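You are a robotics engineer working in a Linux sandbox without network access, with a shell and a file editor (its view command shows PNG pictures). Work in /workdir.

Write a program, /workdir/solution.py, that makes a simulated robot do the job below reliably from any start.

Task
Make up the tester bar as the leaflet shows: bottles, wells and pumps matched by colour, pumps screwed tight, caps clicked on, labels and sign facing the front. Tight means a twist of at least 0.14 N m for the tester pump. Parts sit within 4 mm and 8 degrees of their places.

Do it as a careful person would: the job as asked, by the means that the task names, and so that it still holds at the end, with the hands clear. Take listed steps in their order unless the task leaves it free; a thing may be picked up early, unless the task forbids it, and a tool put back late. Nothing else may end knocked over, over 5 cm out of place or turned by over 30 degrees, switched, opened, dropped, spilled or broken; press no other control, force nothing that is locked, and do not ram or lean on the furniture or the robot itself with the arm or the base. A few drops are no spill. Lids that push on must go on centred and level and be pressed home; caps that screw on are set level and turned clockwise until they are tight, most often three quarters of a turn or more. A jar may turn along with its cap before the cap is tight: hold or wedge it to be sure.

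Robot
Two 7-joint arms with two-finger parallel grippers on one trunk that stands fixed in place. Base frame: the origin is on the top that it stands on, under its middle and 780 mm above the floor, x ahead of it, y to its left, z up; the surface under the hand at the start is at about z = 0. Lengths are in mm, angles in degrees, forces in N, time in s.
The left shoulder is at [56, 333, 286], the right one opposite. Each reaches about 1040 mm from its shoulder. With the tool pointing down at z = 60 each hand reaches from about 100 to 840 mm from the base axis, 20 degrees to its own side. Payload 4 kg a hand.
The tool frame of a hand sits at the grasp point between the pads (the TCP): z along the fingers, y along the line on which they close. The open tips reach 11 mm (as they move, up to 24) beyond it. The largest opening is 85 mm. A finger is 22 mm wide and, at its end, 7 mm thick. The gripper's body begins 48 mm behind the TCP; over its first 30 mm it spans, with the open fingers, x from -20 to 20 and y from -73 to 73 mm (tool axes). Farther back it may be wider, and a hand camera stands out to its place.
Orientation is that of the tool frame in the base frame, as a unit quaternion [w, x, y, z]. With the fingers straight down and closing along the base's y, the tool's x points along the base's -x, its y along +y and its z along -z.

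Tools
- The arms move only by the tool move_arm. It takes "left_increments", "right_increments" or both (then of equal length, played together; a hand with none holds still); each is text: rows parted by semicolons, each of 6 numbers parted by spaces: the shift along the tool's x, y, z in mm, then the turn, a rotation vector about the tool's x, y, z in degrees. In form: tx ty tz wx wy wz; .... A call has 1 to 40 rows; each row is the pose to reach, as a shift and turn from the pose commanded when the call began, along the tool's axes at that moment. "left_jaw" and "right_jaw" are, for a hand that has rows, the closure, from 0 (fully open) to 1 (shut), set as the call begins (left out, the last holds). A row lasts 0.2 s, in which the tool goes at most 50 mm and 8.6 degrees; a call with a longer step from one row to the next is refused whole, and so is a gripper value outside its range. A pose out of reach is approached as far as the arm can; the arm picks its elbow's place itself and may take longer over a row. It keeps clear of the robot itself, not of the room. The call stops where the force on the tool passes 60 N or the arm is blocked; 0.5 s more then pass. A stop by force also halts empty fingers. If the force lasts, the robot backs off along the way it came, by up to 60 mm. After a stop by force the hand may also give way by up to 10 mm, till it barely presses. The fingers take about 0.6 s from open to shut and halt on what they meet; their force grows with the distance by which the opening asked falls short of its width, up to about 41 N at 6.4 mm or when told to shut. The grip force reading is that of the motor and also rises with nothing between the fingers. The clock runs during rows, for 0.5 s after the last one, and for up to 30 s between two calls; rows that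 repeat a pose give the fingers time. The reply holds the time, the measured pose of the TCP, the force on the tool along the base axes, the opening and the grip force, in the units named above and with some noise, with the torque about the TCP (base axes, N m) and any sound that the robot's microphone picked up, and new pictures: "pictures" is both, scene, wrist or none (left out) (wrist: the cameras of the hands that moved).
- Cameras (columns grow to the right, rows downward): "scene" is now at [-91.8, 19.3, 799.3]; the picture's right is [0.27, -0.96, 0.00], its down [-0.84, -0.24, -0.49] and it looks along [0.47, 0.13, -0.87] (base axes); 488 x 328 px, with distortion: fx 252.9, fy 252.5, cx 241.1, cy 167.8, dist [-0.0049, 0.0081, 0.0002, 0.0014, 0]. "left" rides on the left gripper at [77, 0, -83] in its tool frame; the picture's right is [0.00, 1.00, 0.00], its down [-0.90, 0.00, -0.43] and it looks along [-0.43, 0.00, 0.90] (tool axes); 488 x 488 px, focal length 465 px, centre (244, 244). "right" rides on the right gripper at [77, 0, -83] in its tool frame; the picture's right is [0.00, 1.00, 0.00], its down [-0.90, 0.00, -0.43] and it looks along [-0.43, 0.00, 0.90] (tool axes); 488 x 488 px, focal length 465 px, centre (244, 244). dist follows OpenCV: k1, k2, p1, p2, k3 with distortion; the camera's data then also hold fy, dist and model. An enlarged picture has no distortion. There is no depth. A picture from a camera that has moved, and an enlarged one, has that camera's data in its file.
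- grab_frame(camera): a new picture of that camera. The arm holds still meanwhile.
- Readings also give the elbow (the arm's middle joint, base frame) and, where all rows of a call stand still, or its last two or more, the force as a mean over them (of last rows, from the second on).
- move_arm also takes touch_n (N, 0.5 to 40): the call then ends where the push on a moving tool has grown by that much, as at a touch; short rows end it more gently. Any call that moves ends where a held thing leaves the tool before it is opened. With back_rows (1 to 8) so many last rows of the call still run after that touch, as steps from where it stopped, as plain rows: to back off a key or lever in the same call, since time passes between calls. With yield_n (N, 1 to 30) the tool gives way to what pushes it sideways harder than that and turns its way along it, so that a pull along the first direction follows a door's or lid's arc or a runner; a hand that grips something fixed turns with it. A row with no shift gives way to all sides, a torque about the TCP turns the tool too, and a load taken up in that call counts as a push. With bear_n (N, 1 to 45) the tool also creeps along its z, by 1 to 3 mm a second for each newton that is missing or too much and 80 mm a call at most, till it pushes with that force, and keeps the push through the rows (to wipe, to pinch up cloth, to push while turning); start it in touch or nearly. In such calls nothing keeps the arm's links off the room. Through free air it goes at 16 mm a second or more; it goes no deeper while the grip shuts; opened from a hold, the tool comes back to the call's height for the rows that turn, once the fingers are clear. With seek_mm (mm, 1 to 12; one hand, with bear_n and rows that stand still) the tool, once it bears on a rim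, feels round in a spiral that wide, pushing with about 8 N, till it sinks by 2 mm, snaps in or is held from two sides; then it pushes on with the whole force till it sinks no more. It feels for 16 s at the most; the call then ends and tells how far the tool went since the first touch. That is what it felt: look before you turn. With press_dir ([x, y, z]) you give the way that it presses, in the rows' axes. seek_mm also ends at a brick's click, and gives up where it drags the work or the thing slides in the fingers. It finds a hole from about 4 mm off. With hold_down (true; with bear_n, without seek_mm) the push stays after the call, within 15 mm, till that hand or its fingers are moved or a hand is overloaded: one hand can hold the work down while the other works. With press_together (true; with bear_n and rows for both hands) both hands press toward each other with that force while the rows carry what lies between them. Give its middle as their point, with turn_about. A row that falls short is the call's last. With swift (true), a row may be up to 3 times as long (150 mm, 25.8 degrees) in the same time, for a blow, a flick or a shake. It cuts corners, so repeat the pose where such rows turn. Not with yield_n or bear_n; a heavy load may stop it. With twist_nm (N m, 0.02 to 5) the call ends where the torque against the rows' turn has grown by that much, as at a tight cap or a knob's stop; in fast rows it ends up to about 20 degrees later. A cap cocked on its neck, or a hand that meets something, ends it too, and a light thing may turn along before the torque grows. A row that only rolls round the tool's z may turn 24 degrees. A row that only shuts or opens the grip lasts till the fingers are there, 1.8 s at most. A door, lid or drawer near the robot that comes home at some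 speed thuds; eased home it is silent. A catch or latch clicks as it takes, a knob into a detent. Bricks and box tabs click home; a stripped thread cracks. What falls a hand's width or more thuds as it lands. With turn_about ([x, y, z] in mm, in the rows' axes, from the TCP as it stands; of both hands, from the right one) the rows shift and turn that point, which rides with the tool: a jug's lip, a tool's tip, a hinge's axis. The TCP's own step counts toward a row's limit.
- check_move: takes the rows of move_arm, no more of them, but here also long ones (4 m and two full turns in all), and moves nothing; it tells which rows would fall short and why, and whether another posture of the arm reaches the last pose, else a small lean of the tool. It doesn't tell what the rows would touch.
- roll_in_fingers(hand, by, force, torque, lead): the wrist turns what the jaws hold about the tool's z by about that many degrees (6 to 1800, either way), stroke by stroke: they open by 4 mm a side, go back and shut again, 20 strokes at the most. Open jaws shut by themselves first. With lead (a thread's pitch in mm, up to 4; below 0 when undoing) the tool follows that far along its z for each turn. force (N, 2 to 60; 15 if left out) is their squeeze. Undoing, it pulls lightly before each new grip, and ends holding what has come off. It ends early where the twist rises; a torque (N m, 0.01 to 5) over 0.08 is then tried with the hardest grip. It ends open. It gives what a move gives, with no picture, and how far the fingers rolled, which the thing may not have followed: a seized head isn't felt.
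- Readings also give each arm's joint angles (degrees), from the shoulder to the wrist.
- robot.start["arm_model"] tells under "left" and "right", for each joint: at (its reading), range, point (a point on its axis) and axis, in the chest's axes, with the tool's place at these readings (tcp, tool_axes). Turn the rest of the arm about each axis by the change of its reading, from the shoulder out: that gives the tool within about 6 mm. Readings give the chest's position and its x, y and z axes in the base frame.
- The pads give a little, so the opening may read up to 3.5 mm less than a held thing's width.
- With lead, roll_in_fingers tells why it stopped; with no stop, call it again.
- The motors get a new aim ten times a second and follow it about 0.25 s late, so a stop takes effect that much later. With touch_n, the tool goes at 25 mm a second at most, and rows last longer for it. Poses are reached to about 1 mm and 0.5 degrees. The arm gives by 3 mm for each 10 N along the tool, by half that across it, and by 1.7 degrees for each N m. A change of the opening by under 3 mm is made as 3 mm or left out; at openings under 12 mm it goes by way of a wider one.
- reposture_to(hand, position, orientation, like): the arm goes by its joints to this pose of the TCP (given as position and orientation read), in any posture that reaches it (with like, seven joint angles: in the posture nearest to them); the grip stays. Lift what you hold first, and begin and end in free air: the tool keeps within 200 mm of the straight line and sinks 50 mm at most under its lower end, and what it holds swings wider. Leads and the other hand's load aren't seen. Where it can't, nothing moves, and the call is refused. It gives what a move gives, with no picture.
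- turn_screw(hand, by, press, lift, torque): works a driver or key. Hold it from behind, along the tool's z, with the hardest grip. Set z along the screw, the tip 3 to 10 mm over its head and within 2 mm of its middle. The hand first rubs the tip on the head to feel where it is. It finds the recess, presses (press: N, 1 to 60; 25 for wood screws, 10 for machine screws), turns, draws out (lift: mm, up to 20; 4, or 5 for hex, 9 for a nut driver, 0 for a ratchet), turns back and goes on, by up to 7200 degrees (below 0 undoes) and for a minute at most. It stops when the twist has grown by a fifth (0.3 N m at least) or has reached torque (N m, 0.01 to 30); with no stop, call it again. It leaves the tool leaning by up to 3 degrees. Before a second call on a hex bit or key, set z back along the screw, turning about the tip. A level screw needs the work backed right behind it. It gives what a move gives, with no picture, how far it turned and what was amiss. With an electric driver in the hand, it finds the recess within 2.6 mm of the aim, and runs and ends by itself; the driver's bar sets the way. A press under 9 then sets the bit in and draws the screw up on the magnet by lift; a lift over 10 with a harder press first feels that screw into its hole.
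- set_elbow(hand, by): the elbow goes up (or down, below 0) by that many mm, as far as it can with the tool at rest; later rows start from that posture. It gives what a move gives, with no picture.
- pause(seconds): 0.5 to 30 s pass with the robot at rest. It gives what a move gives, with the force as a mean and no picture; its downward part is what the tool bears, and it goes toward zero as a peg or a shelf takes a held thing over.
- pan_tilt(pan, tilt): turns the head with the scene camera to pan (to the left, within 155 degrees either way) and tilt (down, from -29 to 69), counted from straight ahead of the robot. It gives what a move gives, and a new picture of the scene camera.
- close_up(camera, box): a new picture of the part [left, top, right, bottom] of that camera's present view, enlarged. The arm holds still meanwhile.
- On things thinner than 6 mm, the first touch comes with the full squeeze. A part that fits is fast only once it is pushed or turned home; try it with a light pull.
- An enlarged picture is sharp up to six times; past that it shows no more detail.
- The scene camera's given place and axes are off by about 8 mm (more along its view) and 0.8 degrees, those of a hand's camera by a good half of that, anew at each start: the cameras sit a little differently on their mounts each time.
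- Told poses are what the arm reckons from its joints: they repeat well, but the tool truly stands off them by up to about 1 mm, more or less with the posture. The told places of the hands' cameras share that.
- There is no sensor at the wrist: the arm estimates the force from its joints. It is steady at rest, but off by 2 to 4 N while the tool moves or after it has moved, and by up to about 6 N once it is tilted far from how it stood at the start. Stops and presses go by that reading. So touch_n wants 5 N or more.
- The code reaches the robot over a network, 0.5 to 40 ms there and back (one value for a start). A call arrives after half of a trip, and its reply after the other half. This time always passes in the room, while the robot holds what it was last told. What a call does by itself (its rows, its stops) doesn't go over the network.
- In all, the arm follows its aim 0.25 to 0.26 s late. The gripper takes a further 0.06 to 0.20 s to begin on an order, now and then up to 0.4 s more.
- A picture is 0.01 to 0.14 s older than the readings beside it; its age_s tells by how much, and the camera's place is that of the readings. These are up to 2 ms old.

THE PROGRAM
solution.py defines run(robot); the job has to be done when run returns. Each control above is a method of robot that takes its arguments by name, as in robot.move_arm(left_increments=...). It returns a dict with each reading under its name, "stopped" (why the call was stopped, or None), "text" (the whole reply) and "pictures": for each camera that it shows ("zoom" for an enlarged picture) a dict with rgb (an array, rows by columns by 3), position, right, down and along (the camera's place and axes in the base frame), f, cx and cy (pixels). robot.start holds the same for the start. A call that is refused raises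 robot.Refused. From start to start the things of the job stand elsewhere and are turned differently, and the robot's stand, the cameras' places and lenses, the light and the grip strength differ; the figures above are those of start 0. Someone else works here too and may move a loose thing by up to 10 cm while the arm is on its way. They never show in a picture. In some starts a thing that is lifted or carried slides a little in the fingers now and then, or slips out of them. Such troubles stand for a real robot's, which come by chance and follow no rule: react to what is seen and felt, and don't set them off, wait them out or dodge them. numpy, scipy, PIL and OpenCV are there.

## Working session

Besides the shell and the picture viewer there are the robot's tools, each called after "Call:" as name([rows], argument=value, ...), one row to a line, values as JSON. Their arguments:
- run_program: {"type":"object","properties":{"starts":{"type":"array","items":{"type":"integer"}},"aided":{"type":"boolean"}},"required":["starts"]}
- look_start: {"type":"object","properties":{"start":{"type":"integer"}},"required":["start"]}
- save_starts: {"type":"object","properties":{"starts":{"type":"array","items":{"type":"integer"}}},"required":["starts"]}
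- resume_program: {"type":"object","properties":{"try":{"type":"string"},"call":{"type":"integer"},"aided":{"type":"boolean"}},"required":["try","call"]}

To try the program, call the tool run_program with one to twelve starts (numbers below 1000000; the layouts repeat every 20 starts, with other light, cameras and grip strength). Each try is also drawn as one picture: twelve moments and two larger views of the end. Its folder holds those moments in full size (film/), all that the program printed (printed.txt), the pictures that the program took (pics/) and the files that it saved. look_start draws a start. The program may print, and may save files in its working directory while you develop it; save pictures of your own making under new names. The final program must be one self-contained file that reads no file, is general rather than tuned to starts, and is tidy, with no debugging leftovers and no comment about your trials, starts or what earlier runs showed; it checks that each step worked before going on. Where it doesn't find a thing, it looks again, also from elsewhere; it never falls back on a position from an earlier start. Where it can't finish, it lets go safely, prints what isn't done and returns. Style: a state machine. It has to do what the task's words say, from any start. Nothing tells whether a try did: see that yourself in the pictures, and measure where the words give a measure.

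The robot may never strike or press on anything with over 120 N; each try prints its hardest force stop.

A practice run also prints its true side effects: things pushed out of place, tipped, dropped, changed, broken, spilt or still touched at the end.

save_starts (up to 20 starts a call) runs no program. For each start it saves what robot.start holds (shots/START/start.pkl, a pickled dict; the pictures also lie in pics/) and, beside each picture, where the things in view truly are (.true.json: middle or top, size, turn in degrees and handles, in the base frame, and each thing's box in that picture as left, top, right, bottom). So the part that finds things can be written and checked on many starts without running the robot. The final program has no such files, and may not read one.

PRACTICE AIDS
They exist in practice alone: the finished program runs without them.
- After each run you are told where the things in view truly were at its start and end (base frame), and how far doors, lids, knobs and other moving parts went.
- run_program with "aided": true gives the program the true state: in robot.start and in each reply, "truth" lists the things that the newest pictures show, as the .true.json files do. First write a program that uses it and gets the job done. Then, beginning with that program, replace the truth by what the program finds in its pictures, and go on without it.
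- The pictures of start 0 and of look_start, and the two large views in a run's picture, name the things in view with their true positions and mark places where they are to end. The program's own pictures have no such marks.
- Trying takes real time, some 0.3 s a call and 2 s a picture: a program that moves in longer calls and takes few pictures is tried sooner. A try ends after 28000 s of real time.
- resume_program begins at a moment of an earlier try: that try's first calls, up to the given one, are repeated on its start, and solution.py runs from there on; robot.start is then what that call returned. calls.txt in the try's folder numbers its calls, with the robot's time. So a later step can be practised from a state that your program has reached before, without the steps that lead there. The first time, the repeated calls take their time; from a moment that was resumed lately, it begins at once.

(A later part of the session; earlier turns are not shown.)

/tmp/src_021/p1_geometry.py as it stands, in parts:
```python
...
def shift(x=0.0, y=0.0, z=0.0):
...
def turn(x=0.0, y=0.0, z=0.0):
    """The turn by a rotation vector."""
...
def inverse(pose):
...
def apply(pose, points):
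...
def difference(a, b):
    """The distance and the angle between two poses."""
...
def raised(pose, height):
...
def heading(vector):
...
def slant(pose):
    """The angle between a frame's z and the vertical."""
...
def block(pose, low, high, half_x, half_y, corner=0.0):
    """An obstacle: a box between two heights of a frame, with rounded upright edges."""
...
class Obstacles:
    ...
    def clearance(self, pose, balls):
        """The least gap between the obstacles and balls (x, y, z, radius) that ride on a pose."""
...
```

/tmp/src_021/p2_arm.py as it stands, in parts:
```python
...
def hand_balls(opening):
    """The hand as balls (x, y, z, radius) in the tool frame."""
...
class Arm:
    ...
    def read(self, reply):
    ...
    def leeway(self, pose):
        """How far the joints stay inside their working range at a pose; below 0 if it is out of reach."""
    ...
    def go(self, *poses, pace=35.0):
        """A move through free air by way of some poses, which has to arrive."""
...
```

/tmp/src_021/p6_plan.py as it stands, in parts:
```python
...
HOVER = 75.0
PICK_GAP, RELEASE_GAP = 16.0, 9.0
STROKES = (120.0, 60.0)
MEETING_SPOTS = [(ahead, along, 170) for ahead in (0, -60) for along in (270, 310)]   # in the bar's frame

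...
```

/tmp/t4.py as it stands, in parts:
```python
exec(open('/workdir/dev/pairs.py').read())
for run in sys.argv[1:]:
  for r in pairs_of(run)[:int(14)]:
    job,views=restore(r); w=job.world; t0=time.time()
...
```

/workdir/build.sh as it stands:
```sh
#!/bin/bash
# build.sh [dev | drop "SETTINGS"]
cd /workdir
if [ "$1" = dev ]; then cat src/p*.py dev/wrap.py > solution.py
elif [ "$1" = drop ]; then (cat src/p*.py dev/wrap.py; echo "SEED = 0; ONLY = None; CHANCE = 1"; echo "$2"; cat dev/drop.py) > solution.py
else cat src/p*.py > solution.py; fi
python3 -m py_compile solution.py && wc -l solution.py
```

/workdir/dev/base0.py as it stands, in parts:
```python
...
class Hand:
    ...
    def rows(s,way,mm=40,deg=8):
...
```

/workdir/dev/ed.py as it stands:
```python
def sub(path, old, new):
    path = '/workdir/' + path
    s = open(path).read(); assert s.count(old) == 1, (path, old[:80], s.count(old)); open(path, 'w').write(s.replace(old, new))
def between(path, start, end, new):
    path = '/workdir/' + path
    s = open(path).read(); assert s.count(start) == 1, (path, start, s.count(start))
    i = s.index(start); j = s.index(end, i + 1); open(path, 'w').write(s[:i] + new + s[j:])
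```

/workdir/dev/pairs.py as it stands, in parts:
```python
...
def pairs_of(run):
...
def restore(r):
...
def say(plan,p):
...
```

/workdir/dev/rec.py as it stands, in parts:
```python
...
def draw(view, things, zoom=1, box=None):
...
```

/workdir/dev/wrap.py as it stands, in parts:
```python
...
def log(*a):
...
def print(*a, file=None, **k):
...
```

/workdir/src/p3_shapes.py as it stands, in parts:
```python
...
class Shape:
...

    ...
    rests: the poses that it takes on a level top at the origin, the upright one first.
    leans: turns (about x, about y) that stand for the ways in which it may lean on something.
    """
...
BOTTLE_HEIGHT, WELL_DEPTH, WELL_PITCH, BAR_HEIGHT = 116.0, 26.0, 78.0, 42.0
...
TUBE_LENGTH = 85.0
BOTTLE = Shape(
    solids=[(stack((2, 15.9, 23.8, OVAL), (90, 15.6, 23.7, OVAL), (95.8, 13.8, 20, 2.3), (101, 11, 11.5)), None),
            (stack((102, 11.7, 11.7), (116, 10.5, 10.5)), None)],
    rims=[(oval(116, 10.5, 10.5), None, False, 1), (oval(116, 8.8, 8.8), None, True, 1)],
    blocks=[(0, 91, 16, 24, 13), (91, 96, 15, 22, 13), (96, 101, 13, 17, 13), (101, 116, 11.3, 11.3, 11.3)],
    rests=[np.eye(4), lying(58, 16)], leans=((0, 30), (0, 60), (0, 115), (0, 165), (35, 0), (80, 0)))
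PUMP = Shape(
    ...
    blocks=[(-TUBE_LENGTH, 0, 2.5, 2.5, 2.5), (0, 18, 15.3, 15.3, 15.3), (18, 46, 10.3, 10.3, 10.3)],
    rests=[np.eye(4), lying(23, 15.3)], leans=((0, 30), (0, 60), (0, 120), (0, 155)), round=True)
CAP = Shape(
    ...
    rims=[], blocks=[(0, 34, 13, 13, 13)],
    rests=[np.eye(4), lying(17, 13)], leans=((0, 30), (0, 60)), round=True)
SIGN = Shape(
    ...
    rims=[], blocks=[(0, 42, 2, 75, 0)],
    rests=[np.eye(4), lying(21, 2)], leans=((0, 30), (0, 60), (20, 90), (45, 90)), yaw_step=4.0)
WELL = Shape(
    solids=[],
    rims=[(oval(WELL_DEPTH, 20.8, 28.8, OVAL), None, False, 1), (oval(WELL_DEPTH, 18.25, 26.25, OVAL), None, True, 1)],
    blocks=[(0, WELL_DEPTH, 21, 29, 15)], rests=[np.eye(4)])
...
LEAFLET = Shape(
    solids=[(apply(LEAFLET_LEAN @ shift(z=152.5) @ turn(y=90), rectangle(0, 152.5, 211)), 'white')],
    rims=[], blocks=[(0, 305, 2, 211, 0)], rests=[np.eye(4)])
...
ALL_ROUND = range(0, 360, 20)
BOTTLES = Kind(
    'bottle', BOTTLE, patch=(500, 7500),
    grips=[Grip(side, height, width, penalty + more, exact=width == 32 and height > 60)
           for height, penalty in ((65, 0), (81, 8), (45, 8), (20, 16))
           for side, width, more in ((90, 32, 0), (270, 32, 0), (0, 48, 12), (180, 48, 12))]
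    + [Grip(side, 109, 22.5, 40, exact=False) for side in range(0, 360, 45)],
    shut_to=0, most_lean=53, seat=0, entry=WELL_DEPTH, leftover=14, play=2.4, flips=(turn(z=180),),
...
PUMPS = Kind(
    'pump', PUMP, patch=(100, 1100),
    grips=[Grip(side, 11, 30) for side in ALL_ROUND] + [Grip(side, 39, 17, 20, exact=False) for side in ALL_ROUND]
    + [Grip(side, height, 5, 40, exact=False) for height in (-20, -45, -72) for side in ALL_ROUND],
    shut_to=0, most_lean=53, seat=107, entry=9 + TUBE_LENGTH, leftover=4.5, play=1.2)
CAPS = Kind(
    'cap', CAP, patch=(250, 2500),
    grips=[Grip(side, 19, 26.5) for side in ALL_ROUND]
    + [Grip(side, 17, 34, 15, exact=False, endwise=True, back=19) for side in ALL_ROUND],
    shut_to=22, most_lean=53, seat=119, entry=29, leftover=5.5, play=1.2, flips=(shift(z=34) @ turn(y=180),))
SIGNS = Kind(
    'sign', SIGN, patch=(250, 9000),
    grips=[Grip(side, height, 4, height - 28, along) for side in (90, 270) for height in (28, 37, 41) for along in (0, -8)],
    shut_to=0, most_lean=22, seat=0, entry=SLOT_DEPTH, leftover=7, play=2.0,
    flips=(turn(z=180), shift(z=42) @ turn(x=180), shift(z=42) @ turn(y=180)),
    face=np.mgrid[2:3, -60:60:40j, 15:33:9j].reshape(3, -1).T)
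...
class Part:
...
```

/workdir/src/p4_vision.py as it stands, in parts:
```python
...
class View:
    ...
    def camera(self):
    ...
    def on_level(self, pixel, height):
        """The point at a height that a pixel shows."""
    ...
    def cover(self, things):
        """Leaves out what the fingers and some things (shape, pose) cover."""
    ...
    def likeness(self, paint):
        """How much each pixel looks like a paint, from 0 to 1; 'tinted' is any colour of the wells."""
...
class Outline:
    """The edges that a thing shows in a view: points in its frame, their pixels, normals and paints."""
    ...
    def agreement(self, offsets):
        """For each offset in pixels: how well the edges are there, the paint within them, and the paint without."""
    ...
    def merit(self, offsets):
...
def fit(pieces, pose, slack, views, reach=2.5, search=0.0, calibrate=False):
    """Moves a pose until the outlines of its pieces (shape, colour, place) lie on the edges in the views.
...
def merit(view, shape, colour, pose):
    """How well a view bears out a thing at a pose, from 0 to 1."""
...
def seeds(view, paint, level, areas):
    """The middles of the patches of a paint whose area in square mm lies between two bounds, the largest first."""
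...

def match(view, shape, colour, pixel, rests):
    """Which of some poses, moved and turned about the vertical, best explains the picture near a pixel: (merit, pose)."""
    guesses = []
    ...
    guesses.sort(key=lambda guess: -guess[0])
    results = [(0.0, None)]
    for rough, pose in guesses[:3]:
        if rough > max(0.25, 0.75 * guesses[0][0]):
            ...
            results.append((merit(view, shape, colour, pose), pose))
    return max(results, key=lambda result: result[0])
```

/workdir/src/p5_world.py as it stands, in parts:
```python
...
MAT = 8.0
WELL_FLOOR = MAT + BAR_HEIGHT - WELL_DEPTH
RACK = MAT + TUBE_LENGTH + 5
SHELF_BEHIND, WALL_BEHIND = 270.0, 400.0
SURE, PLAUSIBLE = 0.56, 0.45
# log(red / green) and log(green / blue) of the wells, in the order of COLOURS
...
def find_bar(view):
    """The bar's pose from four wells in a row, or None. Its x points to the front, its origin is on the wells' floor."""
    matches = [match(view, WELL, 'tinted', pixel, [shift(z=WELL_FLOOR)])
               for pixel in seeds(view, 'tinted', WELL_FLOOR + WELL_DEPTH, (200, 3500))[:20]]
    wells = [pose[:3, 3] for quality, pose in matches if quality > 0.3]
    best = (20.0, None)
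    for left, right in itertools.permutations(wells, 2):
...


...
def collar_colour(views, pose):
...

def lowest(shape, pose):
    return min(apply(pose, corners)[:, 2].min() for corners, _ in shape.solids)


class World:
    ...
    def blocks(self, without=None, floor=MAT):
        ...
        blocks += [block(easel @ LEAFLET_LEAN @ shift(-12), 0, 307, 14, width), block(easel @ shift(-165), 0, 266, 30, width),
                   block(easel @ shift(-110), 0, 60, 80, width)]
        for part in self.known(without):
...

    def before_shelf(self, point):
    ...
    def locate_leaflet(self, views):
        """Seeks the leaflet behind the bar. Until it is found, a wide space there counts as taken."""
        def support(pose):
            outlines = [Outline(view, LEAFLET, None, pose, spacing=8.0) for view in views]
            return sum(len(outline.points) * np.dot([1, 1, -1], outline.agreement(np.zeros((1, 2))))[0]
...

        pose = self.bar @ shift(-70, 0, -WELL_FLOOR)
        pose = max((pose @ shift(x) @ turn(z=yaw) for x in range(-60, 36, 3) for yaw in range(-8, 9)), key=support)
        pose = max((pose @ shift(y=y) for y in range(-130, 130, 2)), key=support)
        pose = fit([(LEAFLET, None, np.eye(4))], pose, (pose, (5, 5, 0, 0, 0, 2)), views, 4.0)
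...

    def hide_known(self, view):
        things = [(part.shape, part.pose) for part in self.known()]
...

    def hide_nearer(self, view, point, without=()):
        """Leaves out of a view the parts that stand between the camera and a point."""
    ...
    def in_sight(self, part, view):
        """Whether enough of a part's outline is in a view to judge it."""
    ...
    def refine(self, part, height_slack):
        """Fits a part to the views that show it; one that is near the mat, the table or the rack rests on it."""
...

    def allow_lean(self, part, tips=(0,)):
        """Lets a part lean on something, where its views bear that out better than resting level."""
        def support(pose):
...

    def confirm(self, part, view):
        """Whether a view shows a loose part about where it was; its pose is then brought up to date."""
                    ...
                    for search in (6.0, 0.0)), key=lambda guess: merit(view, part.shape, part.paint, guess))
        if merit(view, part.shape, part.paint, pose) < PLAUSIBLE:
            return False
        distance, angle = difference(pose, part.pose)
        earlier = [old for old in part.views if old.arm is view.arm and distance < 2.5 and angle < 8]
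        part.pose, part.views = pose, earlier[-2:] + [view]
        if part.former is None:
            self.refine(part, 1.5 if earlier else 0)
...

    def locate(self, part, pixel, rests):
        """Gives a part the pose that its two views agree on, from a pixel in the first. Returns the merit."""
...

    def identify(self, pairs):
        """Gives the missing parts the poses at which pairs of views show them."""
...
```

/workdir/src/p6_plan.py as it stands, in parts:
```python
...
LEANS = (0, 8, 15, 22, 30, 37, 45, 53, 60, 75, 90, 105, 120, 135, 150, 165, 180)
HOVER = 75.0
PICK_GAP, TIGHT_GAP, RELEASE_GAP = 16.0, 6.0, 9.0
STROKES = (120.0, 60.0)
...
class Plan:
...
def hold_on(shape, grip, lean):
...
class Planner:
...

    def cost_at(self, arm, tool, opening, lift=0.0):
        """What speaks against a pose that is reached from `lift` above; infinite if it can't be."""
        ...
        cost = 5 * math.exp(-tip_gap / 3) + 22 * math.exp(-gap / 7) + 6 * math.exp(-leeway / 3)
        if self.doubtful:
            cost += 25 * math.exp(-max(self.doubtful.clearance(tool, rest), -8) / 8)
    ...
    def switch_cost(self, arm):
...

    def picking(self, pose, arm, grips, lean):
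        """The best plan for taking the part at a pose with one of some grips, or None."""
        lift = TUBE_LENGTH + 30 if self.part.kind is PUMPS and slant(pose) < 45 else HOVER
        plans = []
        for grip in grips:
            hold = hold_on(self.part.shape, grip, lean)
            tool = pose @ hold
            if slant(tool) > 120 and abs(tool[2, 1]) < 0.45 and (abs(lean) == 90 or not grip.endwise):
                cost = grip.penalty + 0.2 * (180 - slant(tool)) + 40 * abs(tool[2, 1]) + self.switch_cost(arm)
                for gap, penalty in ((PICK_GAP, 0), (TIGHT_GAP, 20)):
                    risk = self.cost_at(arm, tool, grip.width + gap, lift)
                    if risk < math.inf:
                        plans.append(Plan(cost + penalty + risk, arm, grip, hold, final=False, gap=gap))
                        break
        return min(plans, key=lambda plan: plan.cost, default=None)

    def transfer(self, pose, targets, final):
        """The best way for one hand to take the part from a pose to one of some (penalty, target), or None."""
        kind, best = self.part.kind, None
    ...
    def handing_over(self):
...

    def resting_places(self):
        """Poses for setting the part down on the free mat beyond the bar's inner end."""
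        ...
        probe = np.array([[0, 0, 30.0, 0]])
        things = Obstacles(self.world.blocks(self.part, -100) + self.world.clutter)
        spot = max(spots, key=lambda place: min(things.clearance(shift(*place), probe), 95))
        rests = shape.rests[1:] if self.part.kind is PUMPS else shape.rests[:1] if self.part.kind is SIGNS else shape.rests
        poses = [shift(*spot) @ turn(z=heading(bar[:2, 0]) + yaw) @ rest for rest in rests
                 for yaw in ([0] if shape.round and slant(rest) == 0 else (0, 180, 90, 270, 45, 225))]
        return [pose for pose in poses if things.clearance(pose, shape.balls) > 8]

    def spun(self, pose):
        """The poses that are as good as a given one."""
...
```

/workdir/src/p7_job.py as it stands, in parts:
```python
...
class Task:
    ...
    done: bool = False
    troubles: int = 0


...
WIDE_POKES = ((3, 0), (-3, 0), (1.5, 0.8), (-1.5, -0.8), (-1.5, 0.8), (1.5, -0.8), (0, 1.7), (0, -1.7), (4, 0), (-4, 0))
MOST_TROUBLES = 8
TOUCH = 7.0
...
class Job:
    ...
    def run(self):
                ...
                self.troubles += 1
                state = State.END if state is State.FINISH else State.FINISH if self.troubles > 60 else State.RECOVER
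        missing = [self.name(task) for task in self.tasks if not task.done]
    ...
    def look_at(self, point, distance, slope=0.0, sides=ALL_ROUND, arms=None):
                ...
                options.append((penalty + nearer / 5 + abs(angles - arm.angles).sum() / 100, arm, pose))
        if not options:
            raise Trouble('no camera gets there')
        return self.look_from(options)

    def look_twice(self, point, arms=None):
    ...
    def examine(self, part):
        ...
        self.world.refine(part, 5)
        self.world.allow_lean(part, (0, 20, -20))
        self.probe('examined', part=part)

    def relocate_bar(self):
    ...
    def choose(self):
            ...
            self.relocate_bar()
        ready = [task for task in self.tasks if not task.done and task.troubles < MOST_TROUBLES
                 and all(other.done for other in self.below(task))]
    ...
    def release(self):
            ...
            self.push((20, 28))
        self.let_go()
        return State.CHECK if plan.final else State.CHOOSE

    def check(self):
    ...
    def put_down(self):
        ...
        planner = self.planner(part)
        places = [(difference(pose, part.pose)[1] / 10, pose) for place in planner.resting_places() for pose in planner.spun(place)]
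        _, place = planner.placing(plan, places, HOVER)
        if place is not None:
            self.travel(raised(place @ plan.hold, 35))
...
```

View /tmp/m.jpg

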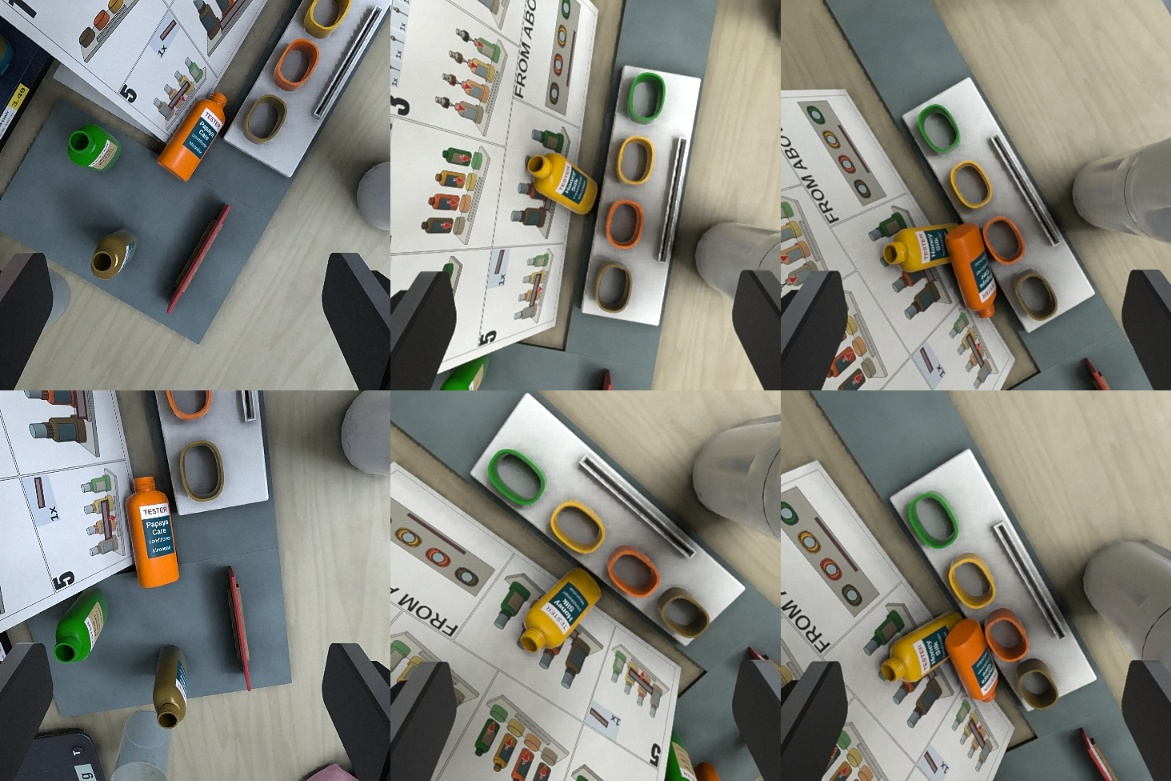

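```bash
cd /workdir && cat > /tmp/e4.py <<'EOF'
exec(open('/workdir/dev/ed.py').read())
P='src/p3_shapes.py'
sub(P,'''    leans: turns (about x, about y) that stand for the ways in which it may lean on something.''','''    leans: (tilt, roll about its axis) for the ways in which it may lean on something.''')
sub(P,''', leans=((0, 30), (0, 60), (0, 115), (0, 165), (35, 0), (80, 0)))''',''',
    leans=((25, 0), (55, 0), (115, 0), (155, 0), (30, 90), (60, 90), (90, 90), (115, 90), (90, 40), (90, -40), (30, 45), (30, -45)))''')
sub(P,'''leans=((0, 30), (0, 60), (0, 120), (0, 155))''','''leans=((30, 0), (60, 0), (120, 0), (155, 0))''')
sub(P,'''leans=((0, 30), (0, 60)), round''','''leans=((30, 0), (60, 0)), round''')
sub(P,'''leans=((0, 30), (0, 60), (20, 90), (45, 90))''','''leans=((30, 0), (60, 0), (90, 25), (90, 55), (20, 90))''')
P='src/p4_vision.py'
sub(P,'''def match(view, shape, colour, pixel, rests):
    """Which of some poses, moved and turned about the vertical, best explains the picture near a pixel: (merit, pose)."""''',
'''def matches(view, shape, colour, pixel, rests):
    """Those of some poses that, moved and turned about the vertical, explain the picture near a pixel: (merit, pose)."""''')
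sub(P,'''    results = [(0.0, None)]
    for rough, pose in guesses[:3]:''','''    results = []
    for rough, pose in guesses[:3 + len(rests) // 8]:''')
sub(P,'''    return max(results, key=lambda result: result[0])''','''    return sorted(results, key=lambda result: -result[0])''')
P='src/p5_world.py'
between(P,'''    matches = [match(view, WELL''','''    best = (20.0''','''    wells = [pose[:3, 3] for pixel in seeds(view, 'tinted', WELL_FLOOR + WELL_DEPTH, (200, 3500))[:20]
             for quality, pose in matches(view, WELL, 'tinted', pixel, [shift(z=WELL_FLOOR)]) if quality > 0.3]
''')
between(P,'''    def locate(self''','''    def identify(self''','''    def locate(self, part):
        """Takes a part from a pose that fits its first view to one that both its views agree on. Returns the merit."""
        view, other = part.views
        ray = part.middle - view.camera[:3, 3]
        slid = [shift(*ray * rise / ray[2]) @ part.pose for rise in np.arange(-24, 40, 2.0)]
        part.pose = max(slid, key=lambda pose: Outline(other, part.shape, part.paint, pose).merit(np.zeros((1, 2)))[0])
        self.refine(part, 5)
        self.allow_lean(part)
        merits = [merit(each, part.shape, part.paint, part.pose) for each in part.views]
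        possible = self.before_shelf(part.middle) and lowest(part.shape, part.pose) > -6
        return np.mean(merits) if possible and min(merits) > PLAUSIBLE else 0.0

    def candidates(self, kind, views):
        """What looks like a missing part of a kind in both of two views: (merit, part). One that has strayed may lean."""
        missing = [part for part in self.parts if part.kind is kind and part.pose is None]
        strayed = any(part.former is not None for part in missing)
        paints = ['white'] * (kind is PUMPS) + sorted({part.colour for part in missing})
        shape, level, found = kind.shape, 90 if kind in (PUMPS, CAPS) else 35, []
        rests = [raised(rest, height) for rest in shape.rests for height in [MAT, WELL_FLOOR + kind.seat] + [RACK] * shape.round]
        rests += [shift(z=50) @ turn(y=tilt) @ turn(z=roll) @ shift(*-shape.middle) for tilt, roll in shape.leans * strayed]
        for view, other in (views, views[::-1]):
            self.hide_known(view, leaflet=not strayed)
            starts = [(paint, pixel) for paint in paints for pixel in seeds(view, paint, level, kind.patch)[:8]
                      if self.before_shelf(view.on_level(pixel, level + 60))]
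            view.hidden, other.hidden = view.fingers, other.fingers
            for colour, pixel in starts:
                for rough, pose in matches(view, shape, Part(kind, colour).paint, pixel, rests)[:5 if strayed else 1]:
                    part = Part(kind, colour, pose, views=[view, other])
                    known = any(np.linalg.norm(part.middle - twin.middle) < 12 and (best > 0.7 or not strayed) for best, twin in found)
                    if rough > PLAUSIBLE - 0.1 * strayed and not known and (quality := self.locate(part)) > SURE:
                        part.colour, part.views = collar_colour(views, part.pose) if kind is PUMPS else colour, list(views)
                        found.append((quality, part))
        return found

''')
between(P,'''    def hide_known(self''','''    def hide_nearer(self''','''    def hide_known(self, view, leaflet=True):
        things = [(part.shape, part.pose) for part in self.known()]
        view.cover(things + [(LEAFLET, self.leaflet)] * (leaflet and self.leaflet is not None))

''')
EOF
python3 /tmp/e4.py; sed -i 's/\[:int(14)\]/[:int(NN)]/; s/^for run in sys.argv\[1:\]:/for run in sys.argv[1:]:\n  run,NN=(run+":9").split(":")[:2]/' /tmp/t4.py; python3 /tmp/t4.py 021_start8:2 021_start16 022_start2 022_start8:14 | cut -c1-250
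```

```text
021_start8 138 5s yellow bottle [288.6 440.   59.8] sl32 m0.65 [([289.0, 439.0, 58.0], 32)]
021_start8 148 4s yellow bottle [288.6 440.2  56.4] sl31 m0.66 [([289.0, 439.0, 58.0], 32)]
021_start16 134 5s yellow bottle [317.  437.4  22.6] sl90 m0.69 [([317.0, 440.0, 20.0], 90)]
021_start16 252 11s orange pump [222.9 194.1  45. ] sl99 m0.61 [([221.0, 195.0, 49.0], 104)]
021_start16 327 5s red sign [261.4 354.3  50.4] sl87 m0.81 [([260.0, 354.0, 52.0], 90)]
021_start16 362 5s red sign [261.3 354.   50.7] sl88 m0.81 [([260.0, 354.0, 52.0], 90)]
022_start2 144 3s yellow bottle [241.6 -84.8  34.5] sl90 m0.76 [([239.0, -85.0, 32.0], 90)]
022_start2 200 6s orange bottle [324.7 391.4  33.1] sl104 m0.68 [([325.0, 392.0, 24.0], 96)]
022_start8 141 5s yellow bottle [290.2 273.1  58.9] sl32 m0.68 [([291.0, 273.0, 57.0], 33)]
022_start8 153 4s yellow bottle [290.5 273.   58.7] sl32 m0.66 [([291.0, 273.0, 57.0], 33)]
022_start8 162 3s yellow bottle [291.6 273.   57.6] sl33 m0.66 [([291.0, 273.0, 57.0], 33)]
022_start8 172 2s yellow bottle None [([291.0, 273.0, 57.0], 33)]
022_start8 184 0s yellow bottle None [([291.0, 273.0, 57.0], 33)]
022_start8 194 0s yellow bottle None [([291.0, 273.0, 57.0], 33)]
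022_start8 203 0s yellow bottle None [([291.0, 273.0, 57.0], 33)]
022_start8 215 4s yellow bottle None [([291.0, 273.0, 57.0], 33)] | red sign [193.6 574.5  27.6] sl3 m0.78 [([195.0, 575.0, 29.0], 0)]
022_start8 238 0s yellow bottle None [([291.0, 273.0, 57.0], 33)]
022_start8 254 0s yellow bottle None [([291.0, 273.0, 57.0], 33)]
022_start8 265 0s yellow bottle None [([291.0, 273.0, 57.0], 33)]
022_start8 307 9s orange bottle None [([262.0, 327.0, 38.0], 106), ([292.0, 269.0, 57.0], 34)] | yellow bottle None [([262.0, 327.0, 38.0], 106), ([292.0, 269.0, 57.0], 34)]
022_start8 318 9s orange bottle None [([262.0, 327.0, 38.0], 106), ([292.0, 269.0, 57.0], 34)] | yellow bottle None [([262.0, 327.0, 38.0], 106), ([292.0, 269.0, 57.0], 34)]
022_start8 330 9s orange bottle None [([262.0, 327.0, 38.0], 106), ([292.0, 269.0, 57.0], 34)] | yellow bottle None [([262.0, 327.0, 38.0], 106), ([292.0, 269.0, 57.0], 34)]
```

```bash
cd /workdir && cat > /tmp/t5.py <<'EOF'
exec(open('/workdir/dev/pairs.py').read())
ims=[]
for r in pairs_of('022_start8'):
    job,views=restore(r); w=job.world
    if r['n']==215:
        p=w.parts[12]; p.pose=p.former; v=views[0]
        print(w.in_sight(p,v), p.middle, merit(v,p.shape,p.paint,p.pose), Outline(v,p.shape,p.paint,p.pose).agreement(np.zeros((1,2))))
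        ims.append(draw(v,[(p.shape,p.paint,p.pose)],1,None) if 0 else np.clip(v.rgb[:,:,::-1]*1.2,0,255).astype(np.uint8).copy())
        for u in Outline(v,p.shape,p.paint,p.pose).pixels: cv2.circle(ims[-1],tuple(u.astype(int)),0,(255,0,255))
    if r['n']==307:
        for i in r['missing']: w.parts[i].pose=None
        shape=BOTTLE
        rests = [raised(rest, height) for rest in shape.rests for height in [MAT, WELL_FLOOR]]
        rests += [shift(z=50) @ turn(y=tilt) @ turn(z=roll) @ shift(*-shape.middle) for tilt, roll in shape.leans]
        for v,o in (views,views[::-1]):
          im=np.dstack([v.likeness('orange')*255]*3).astype(np.uint8).copy()
          for c in ('orange',):
            for px in seeds(v,c,35,BOTTLES.patch):
                cv2.circle(im,tuple(px.astype(int)),3,(0,0,255),-1)
                for q,pose in matches(v,BOTTLE,c,px,rests)[:5]:
                    p=Part(BOTTLES,c,pose,views=[v,o]); s='%.2f %s %.0f'%(q,p.middle,slant(pose)); k=w.locate(p)
                    print(c,px,s,'->','%.2f'%k,p.middle,'%.0f'%slant(p.pose),[round(merit(e,BOTTLE,c,p.pose),2) for e in (v,o)])
          ims.append(im)
cv2.imwrite('/tmp/m.jpg',np.hstack(ims))
EOF
python3 /tmp/t5.py
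```

```text
True [193.2 575.2  29.7] 0.4318591563798007 (array([0.8]), array([0.6], dtype=float32), array([0.], dtype=float32))
orange [244.8 326.8] 0.56 [229.5 303.   50. ] 155 -> 0.00 [227.8 308.7   8.6] 154 [0.52, 0.51]
orange [244.8 326.8] 0.56 [259.9 329.2  50. ] 115 -> 0.00 [261.  331.2  42. ] 115 [0.51, 0.43]
orange [244.8 326.8] 0.53 [261.9 326.7  24. ] 90 -> 0.00 [262.  326.4  23.9] 90 [0.52, 0.39]
orange [244.8 326.8] 0.52 [257.4 327.1  50. ] 115 -> 0.47 [263.1 325.3  41.7] 113 [0.46, 0.48]
orange [244.8 326.8] 0.48 [257.6 329.   50. ] 30 -> 0.00 [260.4 335.6   2.2] 44 [0.42, 0.37]
orange [250.4 325.7] 0.45 [255.1 304.8  50. ] 55 -> 0.00 [260.3 318.5  22.3] 55 [0.32, 0.48]
orange [250.4 325.7] 0.44 [257.4 324.9  50. ] 115 -> 0.00 [262.7 333.8  34. ] 115 [0.37, 0.51]
orange [250.4 325.7] 0.41 [262.4 325.8  50. ] 115 -> 0.00 [257.7 327.6  34.9] 115 [0.42, 0.51]
orange [250.4 325.7] 0.40 [251.  287.7  50. ] 30 -> 0.00 [258.3 298.6  25.9] 30 [0.38, 0.3]
orange [250.4 325.7] 0.39 [255.  301.4  50. ] 155 -> 0.00 [254.1 303.8  48.7] 152 [0.43, 0.35]
```

View /tmp/m.jpg

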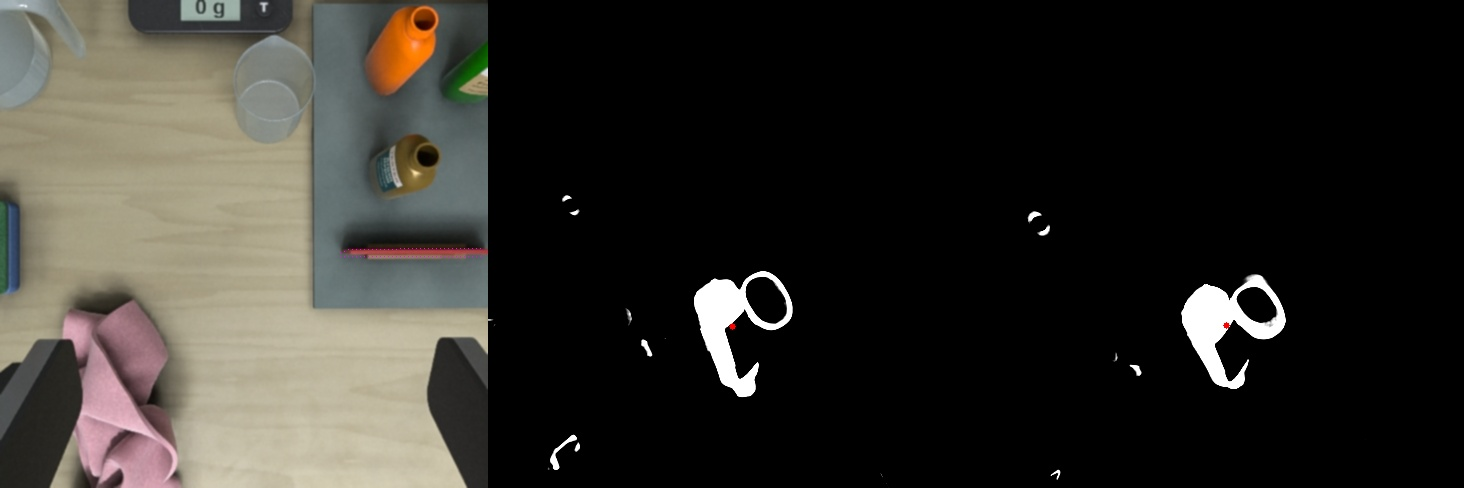

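```bash
cd /workdir && cat > /tmp/e5.py <<'EOF'
exec(open('/workdir/dev/ed.py').read())
P='src/p5_world.py'
sub(P,'''SURE, PLAUSIBLE = 0.56, 0.45''','''SURE, PLAUSIBLE, FAINT = 0.56, 0.45, 0.35''')
sub(P,'''        if merit(view, part.shape, part.paint, pose) < PLAUSIBLE:
            return False
        distance, angle = difference(pose, part.pose)
''','''        distance, angle = difference(pose, part.pose)
        if merit(view, part.shape, part.paint, pose) < (FAINT if distance < 1.5 else PLAUSIBLE):
            return False
''')
sub(P,'''                    if rough > PLAUSIBLE - 0.1 * strayed and not known and (quality := self.locate(part)) > SURE:''',
'''                    if rough > first_bar and not known and (quality := self.locate(part)) > second_bar:''')
sub(P,'''        paints = ['white'] *''','''        first_bar, second_bar = (FAINT, PLAUSIBLE) if strayed else (PLAUSIBLE, SURE)
        paints = ['white'] *''')
between(P,'''    def allow_lean(self''','''    def confirm(self''','''    def allow_lean(self, part, nudges=((0, 0, 0),)):
        """Lets a part lean on something, where its views bear that out better than resting level."""
        middle, leaning = shift(*part.shape.middle), []
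        for nudge in nudges:
            pose = part.pose @ middle @ turn(*nudge) @ inverse(middle)
            for reach, search in ((4.0, 8.0), (2.0, 0.0)):
                pose = fit(part.pieces, pose, (pose @ middle, (6, 6, 6, 8, 8, 0 if part.shape.round else 12)), part.views, reach, search)
            leaning.append(pose)
        best = max(leaning, key=lambda pose: support(part, pose))
        distance, angle = difference(part.pose @ middle, best @ middle)
        if support(part, best) > support(part, part.pose) + 0.03 and (distance > 2.5 or angle > 3):
            part.pose = best

''')
sub(P,'''def lowest(shape, pose):''','''def support(part, pose):
    """How well the best three of a part's views bear out a pose."""
    return np.mean(sorted(merit(view, part.shape, part.paint, pose) for view in part.views)[-3:])


def lowest(shape, pose):''')
sub(P,'''        def support(pose):
            outlines = [Outline(view, LEAFLET''','''        def evidence(pose):
            outlines = [Outline(view, LEAFLET''')
s=open('/workdir/'+P).read().replace('''for yaw in range(-8, 9)), key=support)''','''for yaw in range(-8, 9)), key=evidence)''').replace('''range(-130, 130, 2)), key=support)''','''range(-130, 130, 2)), key=evidence)'''); open('/workdir/'+P,'w').write(s)
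P='src/p7_job.py'
sub(P,'''        self.world.allow_lean(part, (0, 20, -20))
        self.probe('examined', part=part)
''','''        self.world.allow_lean(part, NUDGES[:5] if part.shape.round else NUDGES)
        self.probe('examined', part=part)
        if support(part, part.pose) < (SURE + PLAUSIBLE) / 2:
            part.pose, part.views = None, []
''')
sub(P,'''MOST_TROUBLES = 8''','''NUDGES = ((0, 0, 0), (0, 20, 0), (0, -20, 0), (15, 0, 0), (-15, 0, 0), (0, 0, 30), (0, 0, -30))
MOST_TROUBLES = 8''')
P='src/p3_shapes.py'
sub(P,'''for side in range(0, 360, 45)]''','''for side in ALL_ROUND]''')
EOF
python3 /tmp/e5.py; cat > /tmp/t4.py <<'EOF'
exec(open('/workdir/dev/pairs.py').read())
for a in sys.argv[1:]:
  run,ns=a.split(':')
  for r in pairs_of(run):
    if str(r['n']) not in ns.split(','): continue
    job,views=restore(r); w=job.world; t0=time.time()
    for i in r['missing']: w.parts[i].pose=None
    w.identify([views]); out=[]; t1=time.time()
    for i in r['missing']:
        p=w.parts[i]; nm={'bottle':'tester bottle','pump':'tester pump','cap':'dust cap','sign':'tester sign'}[p.kind.name]
        ts=[t for t in r['truth'] if t['name']==nm and all(np.linalg.norm(np.array(t['centre'][:2])-q.middle[:2])>9 for q in w.known(p) if q.kind is p.kind)]
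        out.append('%s %s %s'%(p,None if p.pose is None else '%s sl%.0f m%.2f'%(apply(p.pose,[0,0,dict(bottle=58,pump=-19.2,cap=17,sign=21)[p.kind.name]]),slant(p.pose),np.mean([merit(v,p.shape,p.paint,p.pose) for v in p.views])),[(t['centre'],t['tilt']) for t in ts]))
        if p.pose is not None:
            b=job.easiest([(job.tasks[i],p)]); out.append(say(b and b[0],p))
    print(run,r['n'],'%.0fs %.0fs'%(t1-t0,time.time()-t1),' | '.join(out))
EOF
python3 /tmp/t4.py 021_start8:138 021_start16:134 022_start2:144,200 022_start8:141,307,318 | cut -c1-330
```

```text
021_start8 138 5s 2s yellow bottle [288.6 439.8  59.9] sl31 m0.67 [([289.0, 439.0, 58.0], 32)] | None
021_start16 134 5s 2s yellow bottle [317.1 437.4  22.5] sl91 m0.69 [([317.0, 440.0, 20.0], 90)] | None
022_start2 144 3s 0s yellow bottle [241.6 -84.9  34.5] sl90 m0.76 [([239.0, -85.0, 32.0], 90)] | left h65 w32 cost 46 lean 46/45 False
022_start2 200 5s 0s orange bottle [324.6 391.7  29.3] sl100 m0.72 [([325.0, 392.0, 24.0], 96)] | None
022_start8 141 5s 1s yellow bottle [290.2 273.1  58.9] sl32 m0.68 [([291.0, 273.0, 57.0], 33)] | left h65 w48 cost 50 lean 9/30 False
022_start8 307 8s 5s orange bottle [262.7 326.1  43.4] sl109 m0.58 [([262.0, 327.0, 38.0], 106)] | None | yellow bottle [291.9 269.6  58.2] sl35 m0.55 [([292.0, 269.0, 57.0], 34)] | None
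022_start8 318 8s 5s orange bottle [257.4 327.5  35.1] sl116 m0.52 [([262.0, 327.0, 38.0], 106)] | None | yellow bottle [292.5 268.1  57. ] sl33 m0.49 [([292.0, 269.0, 57.0], 34)] | None
```

```bash
cd /workdir && cat > /tmp/t2.py <<'EOF'
exec(open('/workdir/dev/pairs.py').read())
for a in sys.argv[1:]:
    run,n=a.split(':'); r=[r for r in pairs_of(run) if r['n']==int(n)][0]
    job,views=restore(r); w=job.world
    for i in r['missing']: w.parts[i].pose=None
    w.identify([views]); p=w.parts[r['missing'][0]]; pl=job.planner(p)
    blocks=w.blocks(p,min(MAT,lowest(p.shape,p.pose))); obs=[Obstacles([k]) for k in blocks]; rows=[]
    for g in p.kind.grips:
      b=hand_balls(g.width+6); tips,rest=b[b[:,2]>-15],b[b[:,2]<=-15]
      for lean in LEANS:
        for sg in {lean,-lean}:
          tool=p.pose@hold_on(p.shape,g,sg)
          if slant(tool)>120 and abs(tool[2,1])<0.6 and max(a.leeway(tool) for a in w.arms)>0:
            rows.append((min(pl.solid.clearance(tool,tips)-1,pl.solid.clearance(tool,rest)-2),g,sg,tool,tips,rest))
    print(a,p,'leaflet',w.leaflet is not None and w.leaflet[:3,3], 'axes z',p.pose[2,:3].round(2)*100)
    for k,g,sg,tool,tips,rest in sorted(rows,key=lambda r:-r[0])[:6]:
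        c=np.array([(o.clearance(tool,tips),o.clearance(tool,rest)) for o in obs])
        print('  ',g.side,g.height,g.width,sg,'roll %.2f'%tool[2,1],'tip %.0f @%d rest %.0f @%d'%(c[:,0].min(),c[:,0].argmin(),c[:,1].min(),c[:,1].argmin()),[round(a.leeway(tool)) for a in w.arms], [round(a.leeway(raised(tool,75))) for a in w.arms])
EOF
python3 /tmp/t2.py 021_start8:138 021_start16:134 022_start2:200 022_start8:307| cut -c1-600
```

```text
021_start8:138 yellow bottle leaflet [278.2 247.8   0.3] axes z [ 50. -15.  85.]
   0 65 48 30 roll 0.15 tip -1 @21 rest 13 @19 [-1, 1] [-1, -4]
   0 20 48 22 roll 0.15 tip -0 @19 rest -1 @19 [-1, 3] [-1, -7]
   0 45 48 22 roll 0.15 tip -1 @19 rest -1 @19 [-1, 2] [-1, -7]
   340 109 22.5 22 roll -0.03 tip -6 @19 rest -4 @19 [-1, 18] [-1, 24]
   340 109 22.5 30 roll -0.03 tip -6 @19 rest 5 @19 [-1, 12] [-1, 19]
   160 109 22.5 -45 roll 0.03 tip -6 @19 rest 8 @19 [-1, 2] [-1, 10]
021_start16:134 yellow bottle leaflet [328.8 253.5  -0.8] axes z [-83.  56.  -1.]
   140 109 22.5 75 roll -0.10 tip 7 @0 rest 18 @51 [-1, 5] [-1, 16]
   140 109 22.5 120 roll -0.10 tip 5 @0 rest 7 @22 [16, -5] [15, -1]
   320 109 22.5 -120 roll 0.10 tip 5 @0 rest 7 @22 [21, -5] [18, -1]
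   320 109 22.5 -135 roll 0.10 tip 5 @0 rest 2 @22 [1, -2] [6, -4]
   140 109 22.5 135 roll -0.10 tip 5 @0 rest 2 @22 [1, -2] [6, -1]
   160 109 22.5 90 roll 0.25 tip 6 @0 rest 2 @31 [-1, 23] [-1, 26]
022_start2:200 orange bottle leaflet [333.2 212.9  -0.9] axes z [ 72. -67. -18.]
   140 109 22.5 -90 roll -0.05 tip -4 @20 rest -1 @22 [11, 0] [11, 5]
   320 109 22.5 90 roll 0.05 tip -4 @20 rest -1 @22 [35, 0] [31, 5]
   140 109 22.5 -120 roll -0.05 tip -5 @20 rest -4 @22 [-1, 3] [-1, 9]
   320 109 22.5 120 roll 0.05 tip -5 @20 rest -4 @22 [-1, 5] [-1, 9]
   320 109 22.5 75 roll 0.05 tip -5 @20 rest -4 @16 [13, -5] [22, 7]
   140 109 22.5 -75 roll -0.05 tip -5 @20 rest -4 @16 [13, 3] [22, 7]
022_start8:307 orange bottle leaflet [278.4 248.    0.1] axes z [-35. -88. -33.]
   60 109 22.5 -120 roll 0.14 tip -10 @19 rest -0 @19 [32, -16] [28, -9]
   60 109 22.5 -135 roll 0.14 tip -11 @19 rest -2 @21 [12, -15] [20, -10]
   40 109 22.5 -150 roll 0.45 tip -10 @19 rest -13 @16 [7, -14] [4, -14]
   220 109 22.5 150 roll -0.45 tip -10 @19 rest -13 @16 [7, -14] [4, -14]
   40 109 22.5 -135 roll 0.45 tip -9 @19 rest -13 @15 [17, -34] [23, -24]
   220 109 22.5 135 roll -0.45 tip -9 @19 rest -13 @15 [17, -34] [13, -24]
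```

```bash
cd /workdir && cat > /tmp/e6.py <<'EOF'
exec(open('/workdir/dev/ed.py').read())
P='src/p6_plan.py'
sub(P,'''PICK_GAP, TIGHT_GAP, RELEASE_GAP = 16.0, 6.0, 9.0''','''PICK_GAP, RELEASE_GAP = 16.0, 9.0
# Ways to come down on a part, for ever less room: (the fingers' gap, how much shallower they take it, penalty)
APPROACHES = ((PICK_GAP, 0, 0), (6, 0, 20), (4, 5, 45))''')
between(P,'''    def cost_at(self''','''        if self.doubtful:''','''    def cost_at(self, arm, tool, opening, lift=0.0, grazing=0.0):
        """What speaks against a pose that is reached from `lift` above; infinite if it can't be."""
        leeway = arm.leeway(tool)
        if leeway >= 0 and lift:
            leeway = min(leeway, arm.leeway(raised(tool, lift)))
        if leeway < 0:
            return math.inf
        if opening not in self.hands:
            balls = hand_balls(opening)
            self.hands[opening] = balls[balls[:, 2] > -15], balls[balls[:, 2] <= -15]
        tips, rest = self.hands[opening]
        tip_gap, gap = (self.solid.clearance(tool, balls) + grazing for balls in (tips, rest))
        if tip_gap < 1.0 or gap < 2.0 or lift and self.solid.clearance(raised(tool, HOVER / 2), rest) < 2.0:
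            return math.inf
        cost = 5 * math.exp(-tip_gap / 3) + 22 * math.exp(-gap / 7) + 6 * math.exp(-leeway / 3)
''')
between(P,'''    def picking(self''','''    def transfer(self''','''    def picking(self, pose, arm, grips, lean):
        """The best plan for taking the part at a pose with one of some grips, or None."""
        lift = TUBE_LENGTH + 30 if self.part.kind is PUMPS and slant(pose) < 45 else HOVER
        approaches = APPROACHES if pose is self.part.pose and self.part.former is not None else APPROACHES[:2]
        plans = []
        for grip in grips:
            hold = hold_on(self.part.shape, grip, lean)
            tool = pose @ hold
            if slant(tool) > 120 and abs(tool[2, 1]) < 0.45 and (abs(lean) == 90 or not grip.endwise):
                cost = grip.penalty + 0.2 * (180 - slant(tool)) + 40 * abs(tool[2, 1]) + self.switch_cost(arm)
                for gap, shallower, penalty in approaches:
                    risk = self.cost_at(arm, tool @ shift(z=-shallower), grip.width + gap, lift, 0.8 * shallower)
                    if risk < math.inf:
                        plans.append(Plan(cost + penalty + risk, arm, grip, hold @ shift(z=-shallower), final=False, gap=gap))
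                        break
        return min(plans, key=lambda plan: plan.cost, default=None)

''')
between(P,'''    def resting_places(self''','''    def spun(self''','''    def places_on_mat(self, rests):
        """Poses for setting the part down in one of some ways on the free mat beyond the bar's inner end."""
        shape, bar = self.part.shape, self.world.bar
        spots = [apply(bar, [ahead, along, MAT - WELL_FLOOR]) for along in (280, 260, 300, 240, 320) for ahead in (15, 0, 35)]
        point = np.array([[0, 0, 30.0, 0]])
        things = Obstacles(self.world.blocks(self.part, -100) + self.world.clutter)
        spot = max(spots, key=lambda place: min(things.clearance(shift(*place), point), 95))
        poses = [shift(*spot) @ turn(z=heading(bar[:2, 0]) + yaw) @ rest for rest in rests
                 for yaw in ([0] if shape.round and slant(rest) == 0 else (0, 180, 90, 270, 45, 225))]
        return [pose for pose in poses if things.clearance(pose, shape.balls) > 8]

    def resting_places(self):
        rests = self.part.shape.rests
        return self.places_on_mat(rests[1:] if self.part.kind is PUMPS else rests[:1] if self.part.kind is SIGNS else rests)

    def places_as_it_is(self):
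        """Places on the mat that keep the part's tilt; it settles by itself once it is let go."""
        pose, shape = self.part.pose, self.part.shape
        return self.places_on_mat([shift(*-self.part.middle[:2], -lowest(shape, pose)) @ pose])

    def freeing(self):
        """A way to get the part out of a tight spot into the open, or None."""
        things = Obstacles(self.world.blocks(self.part, -100) + self.world.clutter)
        if things.clearance(self.part.pose, self.part.shape.balls) > 40 and self.part.middle[1] ** 2 < 100 ** 2:
            return None
        return self.transfer(self.part.pose, [(0.0, place) for place in self.places_as_it_is()], False)

''')
sub(P,'''        things = Obstacles(self.world.blocks(self.part, -100) + self.world.clutter)
        if things.clearance(self.part.pose, self.part.shape.balls) > 40 and self.part.middle[1] ** 2 < 100 ** 2:
            return None
        return self.transfer(self.part.pose, [(0.0, place) for place in self.places_as_it_is()], False)
''','''        places = [(0.0, place) for place in self.places_as_it_is()
                  if np.linalg.norm(apply(place, self.part.shape.middle) - self.part.middle) > 40]
        return self.transfer(self.part.pose, places, False)
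''')
P='src/p7_job.py'
sub(P,'''        if not options:
            options = [(self.planner(part).handing_over(), task, part) for task, part in pairs if part.kind is SIGNS]
        return min((option for option in options if option[0]), key=lambda option: option[0].cost, default=None)
''','''        for task, part in [] if options else pairs:
            planner = self.planner(part)
            plan = part.kind is SIGNS and planner.handing_over() or planner.freeing()
            options += [(plan, task, part)] if plan else []
        return min(options, key=lambda option: option[0].cost, default=None)
''')
sub(P,'''for place in planner.resting_places() for pose in planner.spun(place)]
''','''for place in planner.resting_places() for pose in planner.spun(place)]
        places += [(30.0, place) for place in planner.places_as_it_is()]
''')
sub('src/p5_world.py','''block(easel @ shift(-110), 0, 60, 80, width)]''','''block(easel @ shift(-115), 0, 60, 75, width)]''')
EOF
python3 /tmp/e6.py; python3 /tmp/t4.py 021_start8:138 021_start16:134 022_start2:144,200 022_start8:141,307 | cut -c1-330
```

```text
021_start8 138 4s 2s yellow bottle [288.6 439.8  59.9] sl31 m0.67 [([289.0, 439.0, 58.0], 32)] | left h109 w22 cost 119 lean 6/37 False
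021_start16 134 4s 2s yellow bottle [317.1 437.4  22.5] sl91 m0.69 [([317.0, 440.0, 20.0], 90)] | left h109 w22 cost 168 lean 14/20 False
022_start2 144 3s 0s yellow bottle [241.6 -84.9  34.5] sl90 m0.76 [([239.0, -85.0, 32.0], 90)] | left h65 w32 cost 46 lean 46/45 False
022_start2 200 4s 0s orange bottle [324.6 391.7  29.3] sl100 m0.72 [([325.0, 392.0, 24.0], 96)] | None
022_start8 141 4s 1s yellow bottle [290.2 273.1  58.9] sl32 m0.68 [([291.0, 273.0, 57.0], 33)] | left h65 w48 cost 50 lean 9/30 False
022_start8 307 7s 3s orange bottle [262.7 326.1  43.4] sl109 m0.58 [([262.0, 327.0, 38.0], 106)] | None | yellow bottle [291.9 269.6  58.2] sl35 m0.55 [([292.0, 269.0, 57.0], 34)] | left h65 w48 cost 94 lean 10/30 False
```

```bash
cd /workdir && cat > /tmp/e7.py <<'EOF'
exec(open('/workdir/dev/ed.py').read())
P='src/p7_job.py'
s=open('/workdir/'+P).read().replace('task.troubles','task.setbacks').replace('MOST_TROUBLES = 8','MOST_SETBACKS, MOST_TROUBLES = 12, 60').replace('task.setbacks < MOST_TROUBLES','task.setbacks < MOST_SETBACKS').replace('self.troubles > 60','self.troubles > MOST_TROUBLES').replace('    troubles: int = 0\n','    setbacks: int = 0      # troubles, and stops on the way\n').replace('task.setbacks += 2','task.setbacks += 3')
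open('/workdir/'+P,'w').write(s)
sub(P,'''        self.let_go()
        return State.CHECK if plan.final else State.CHOOSE''','''        self.let_go()
        self.task.setbacks += not plan.final
        return State.CHECK if plan.final else State.CHOOSE''')
EOF
python3 /tmp/e7.py; ./build.sh dev; cat > dev/tr.sh <<'EOF'
#!/bin/bash
for r in "$@"; do echo "== $r"; grep -E "TROUBLE|STOP [a-z]|REFUSED|thud|Traceback|Error|END|IDENT" /workdir/runs/$r/log.txt | sed -E 's/ +/ /g; s/the comman.*heard/heard/' | cut -c1-${W:-160} | awk '{k=$0; sub(/#[0-9]+/,"",k)} k!=p{print} {p=k}' | head -${N:-14}; done
EOF
chmod +x dev/tr.sh
```

```text
2191 solution.py
```

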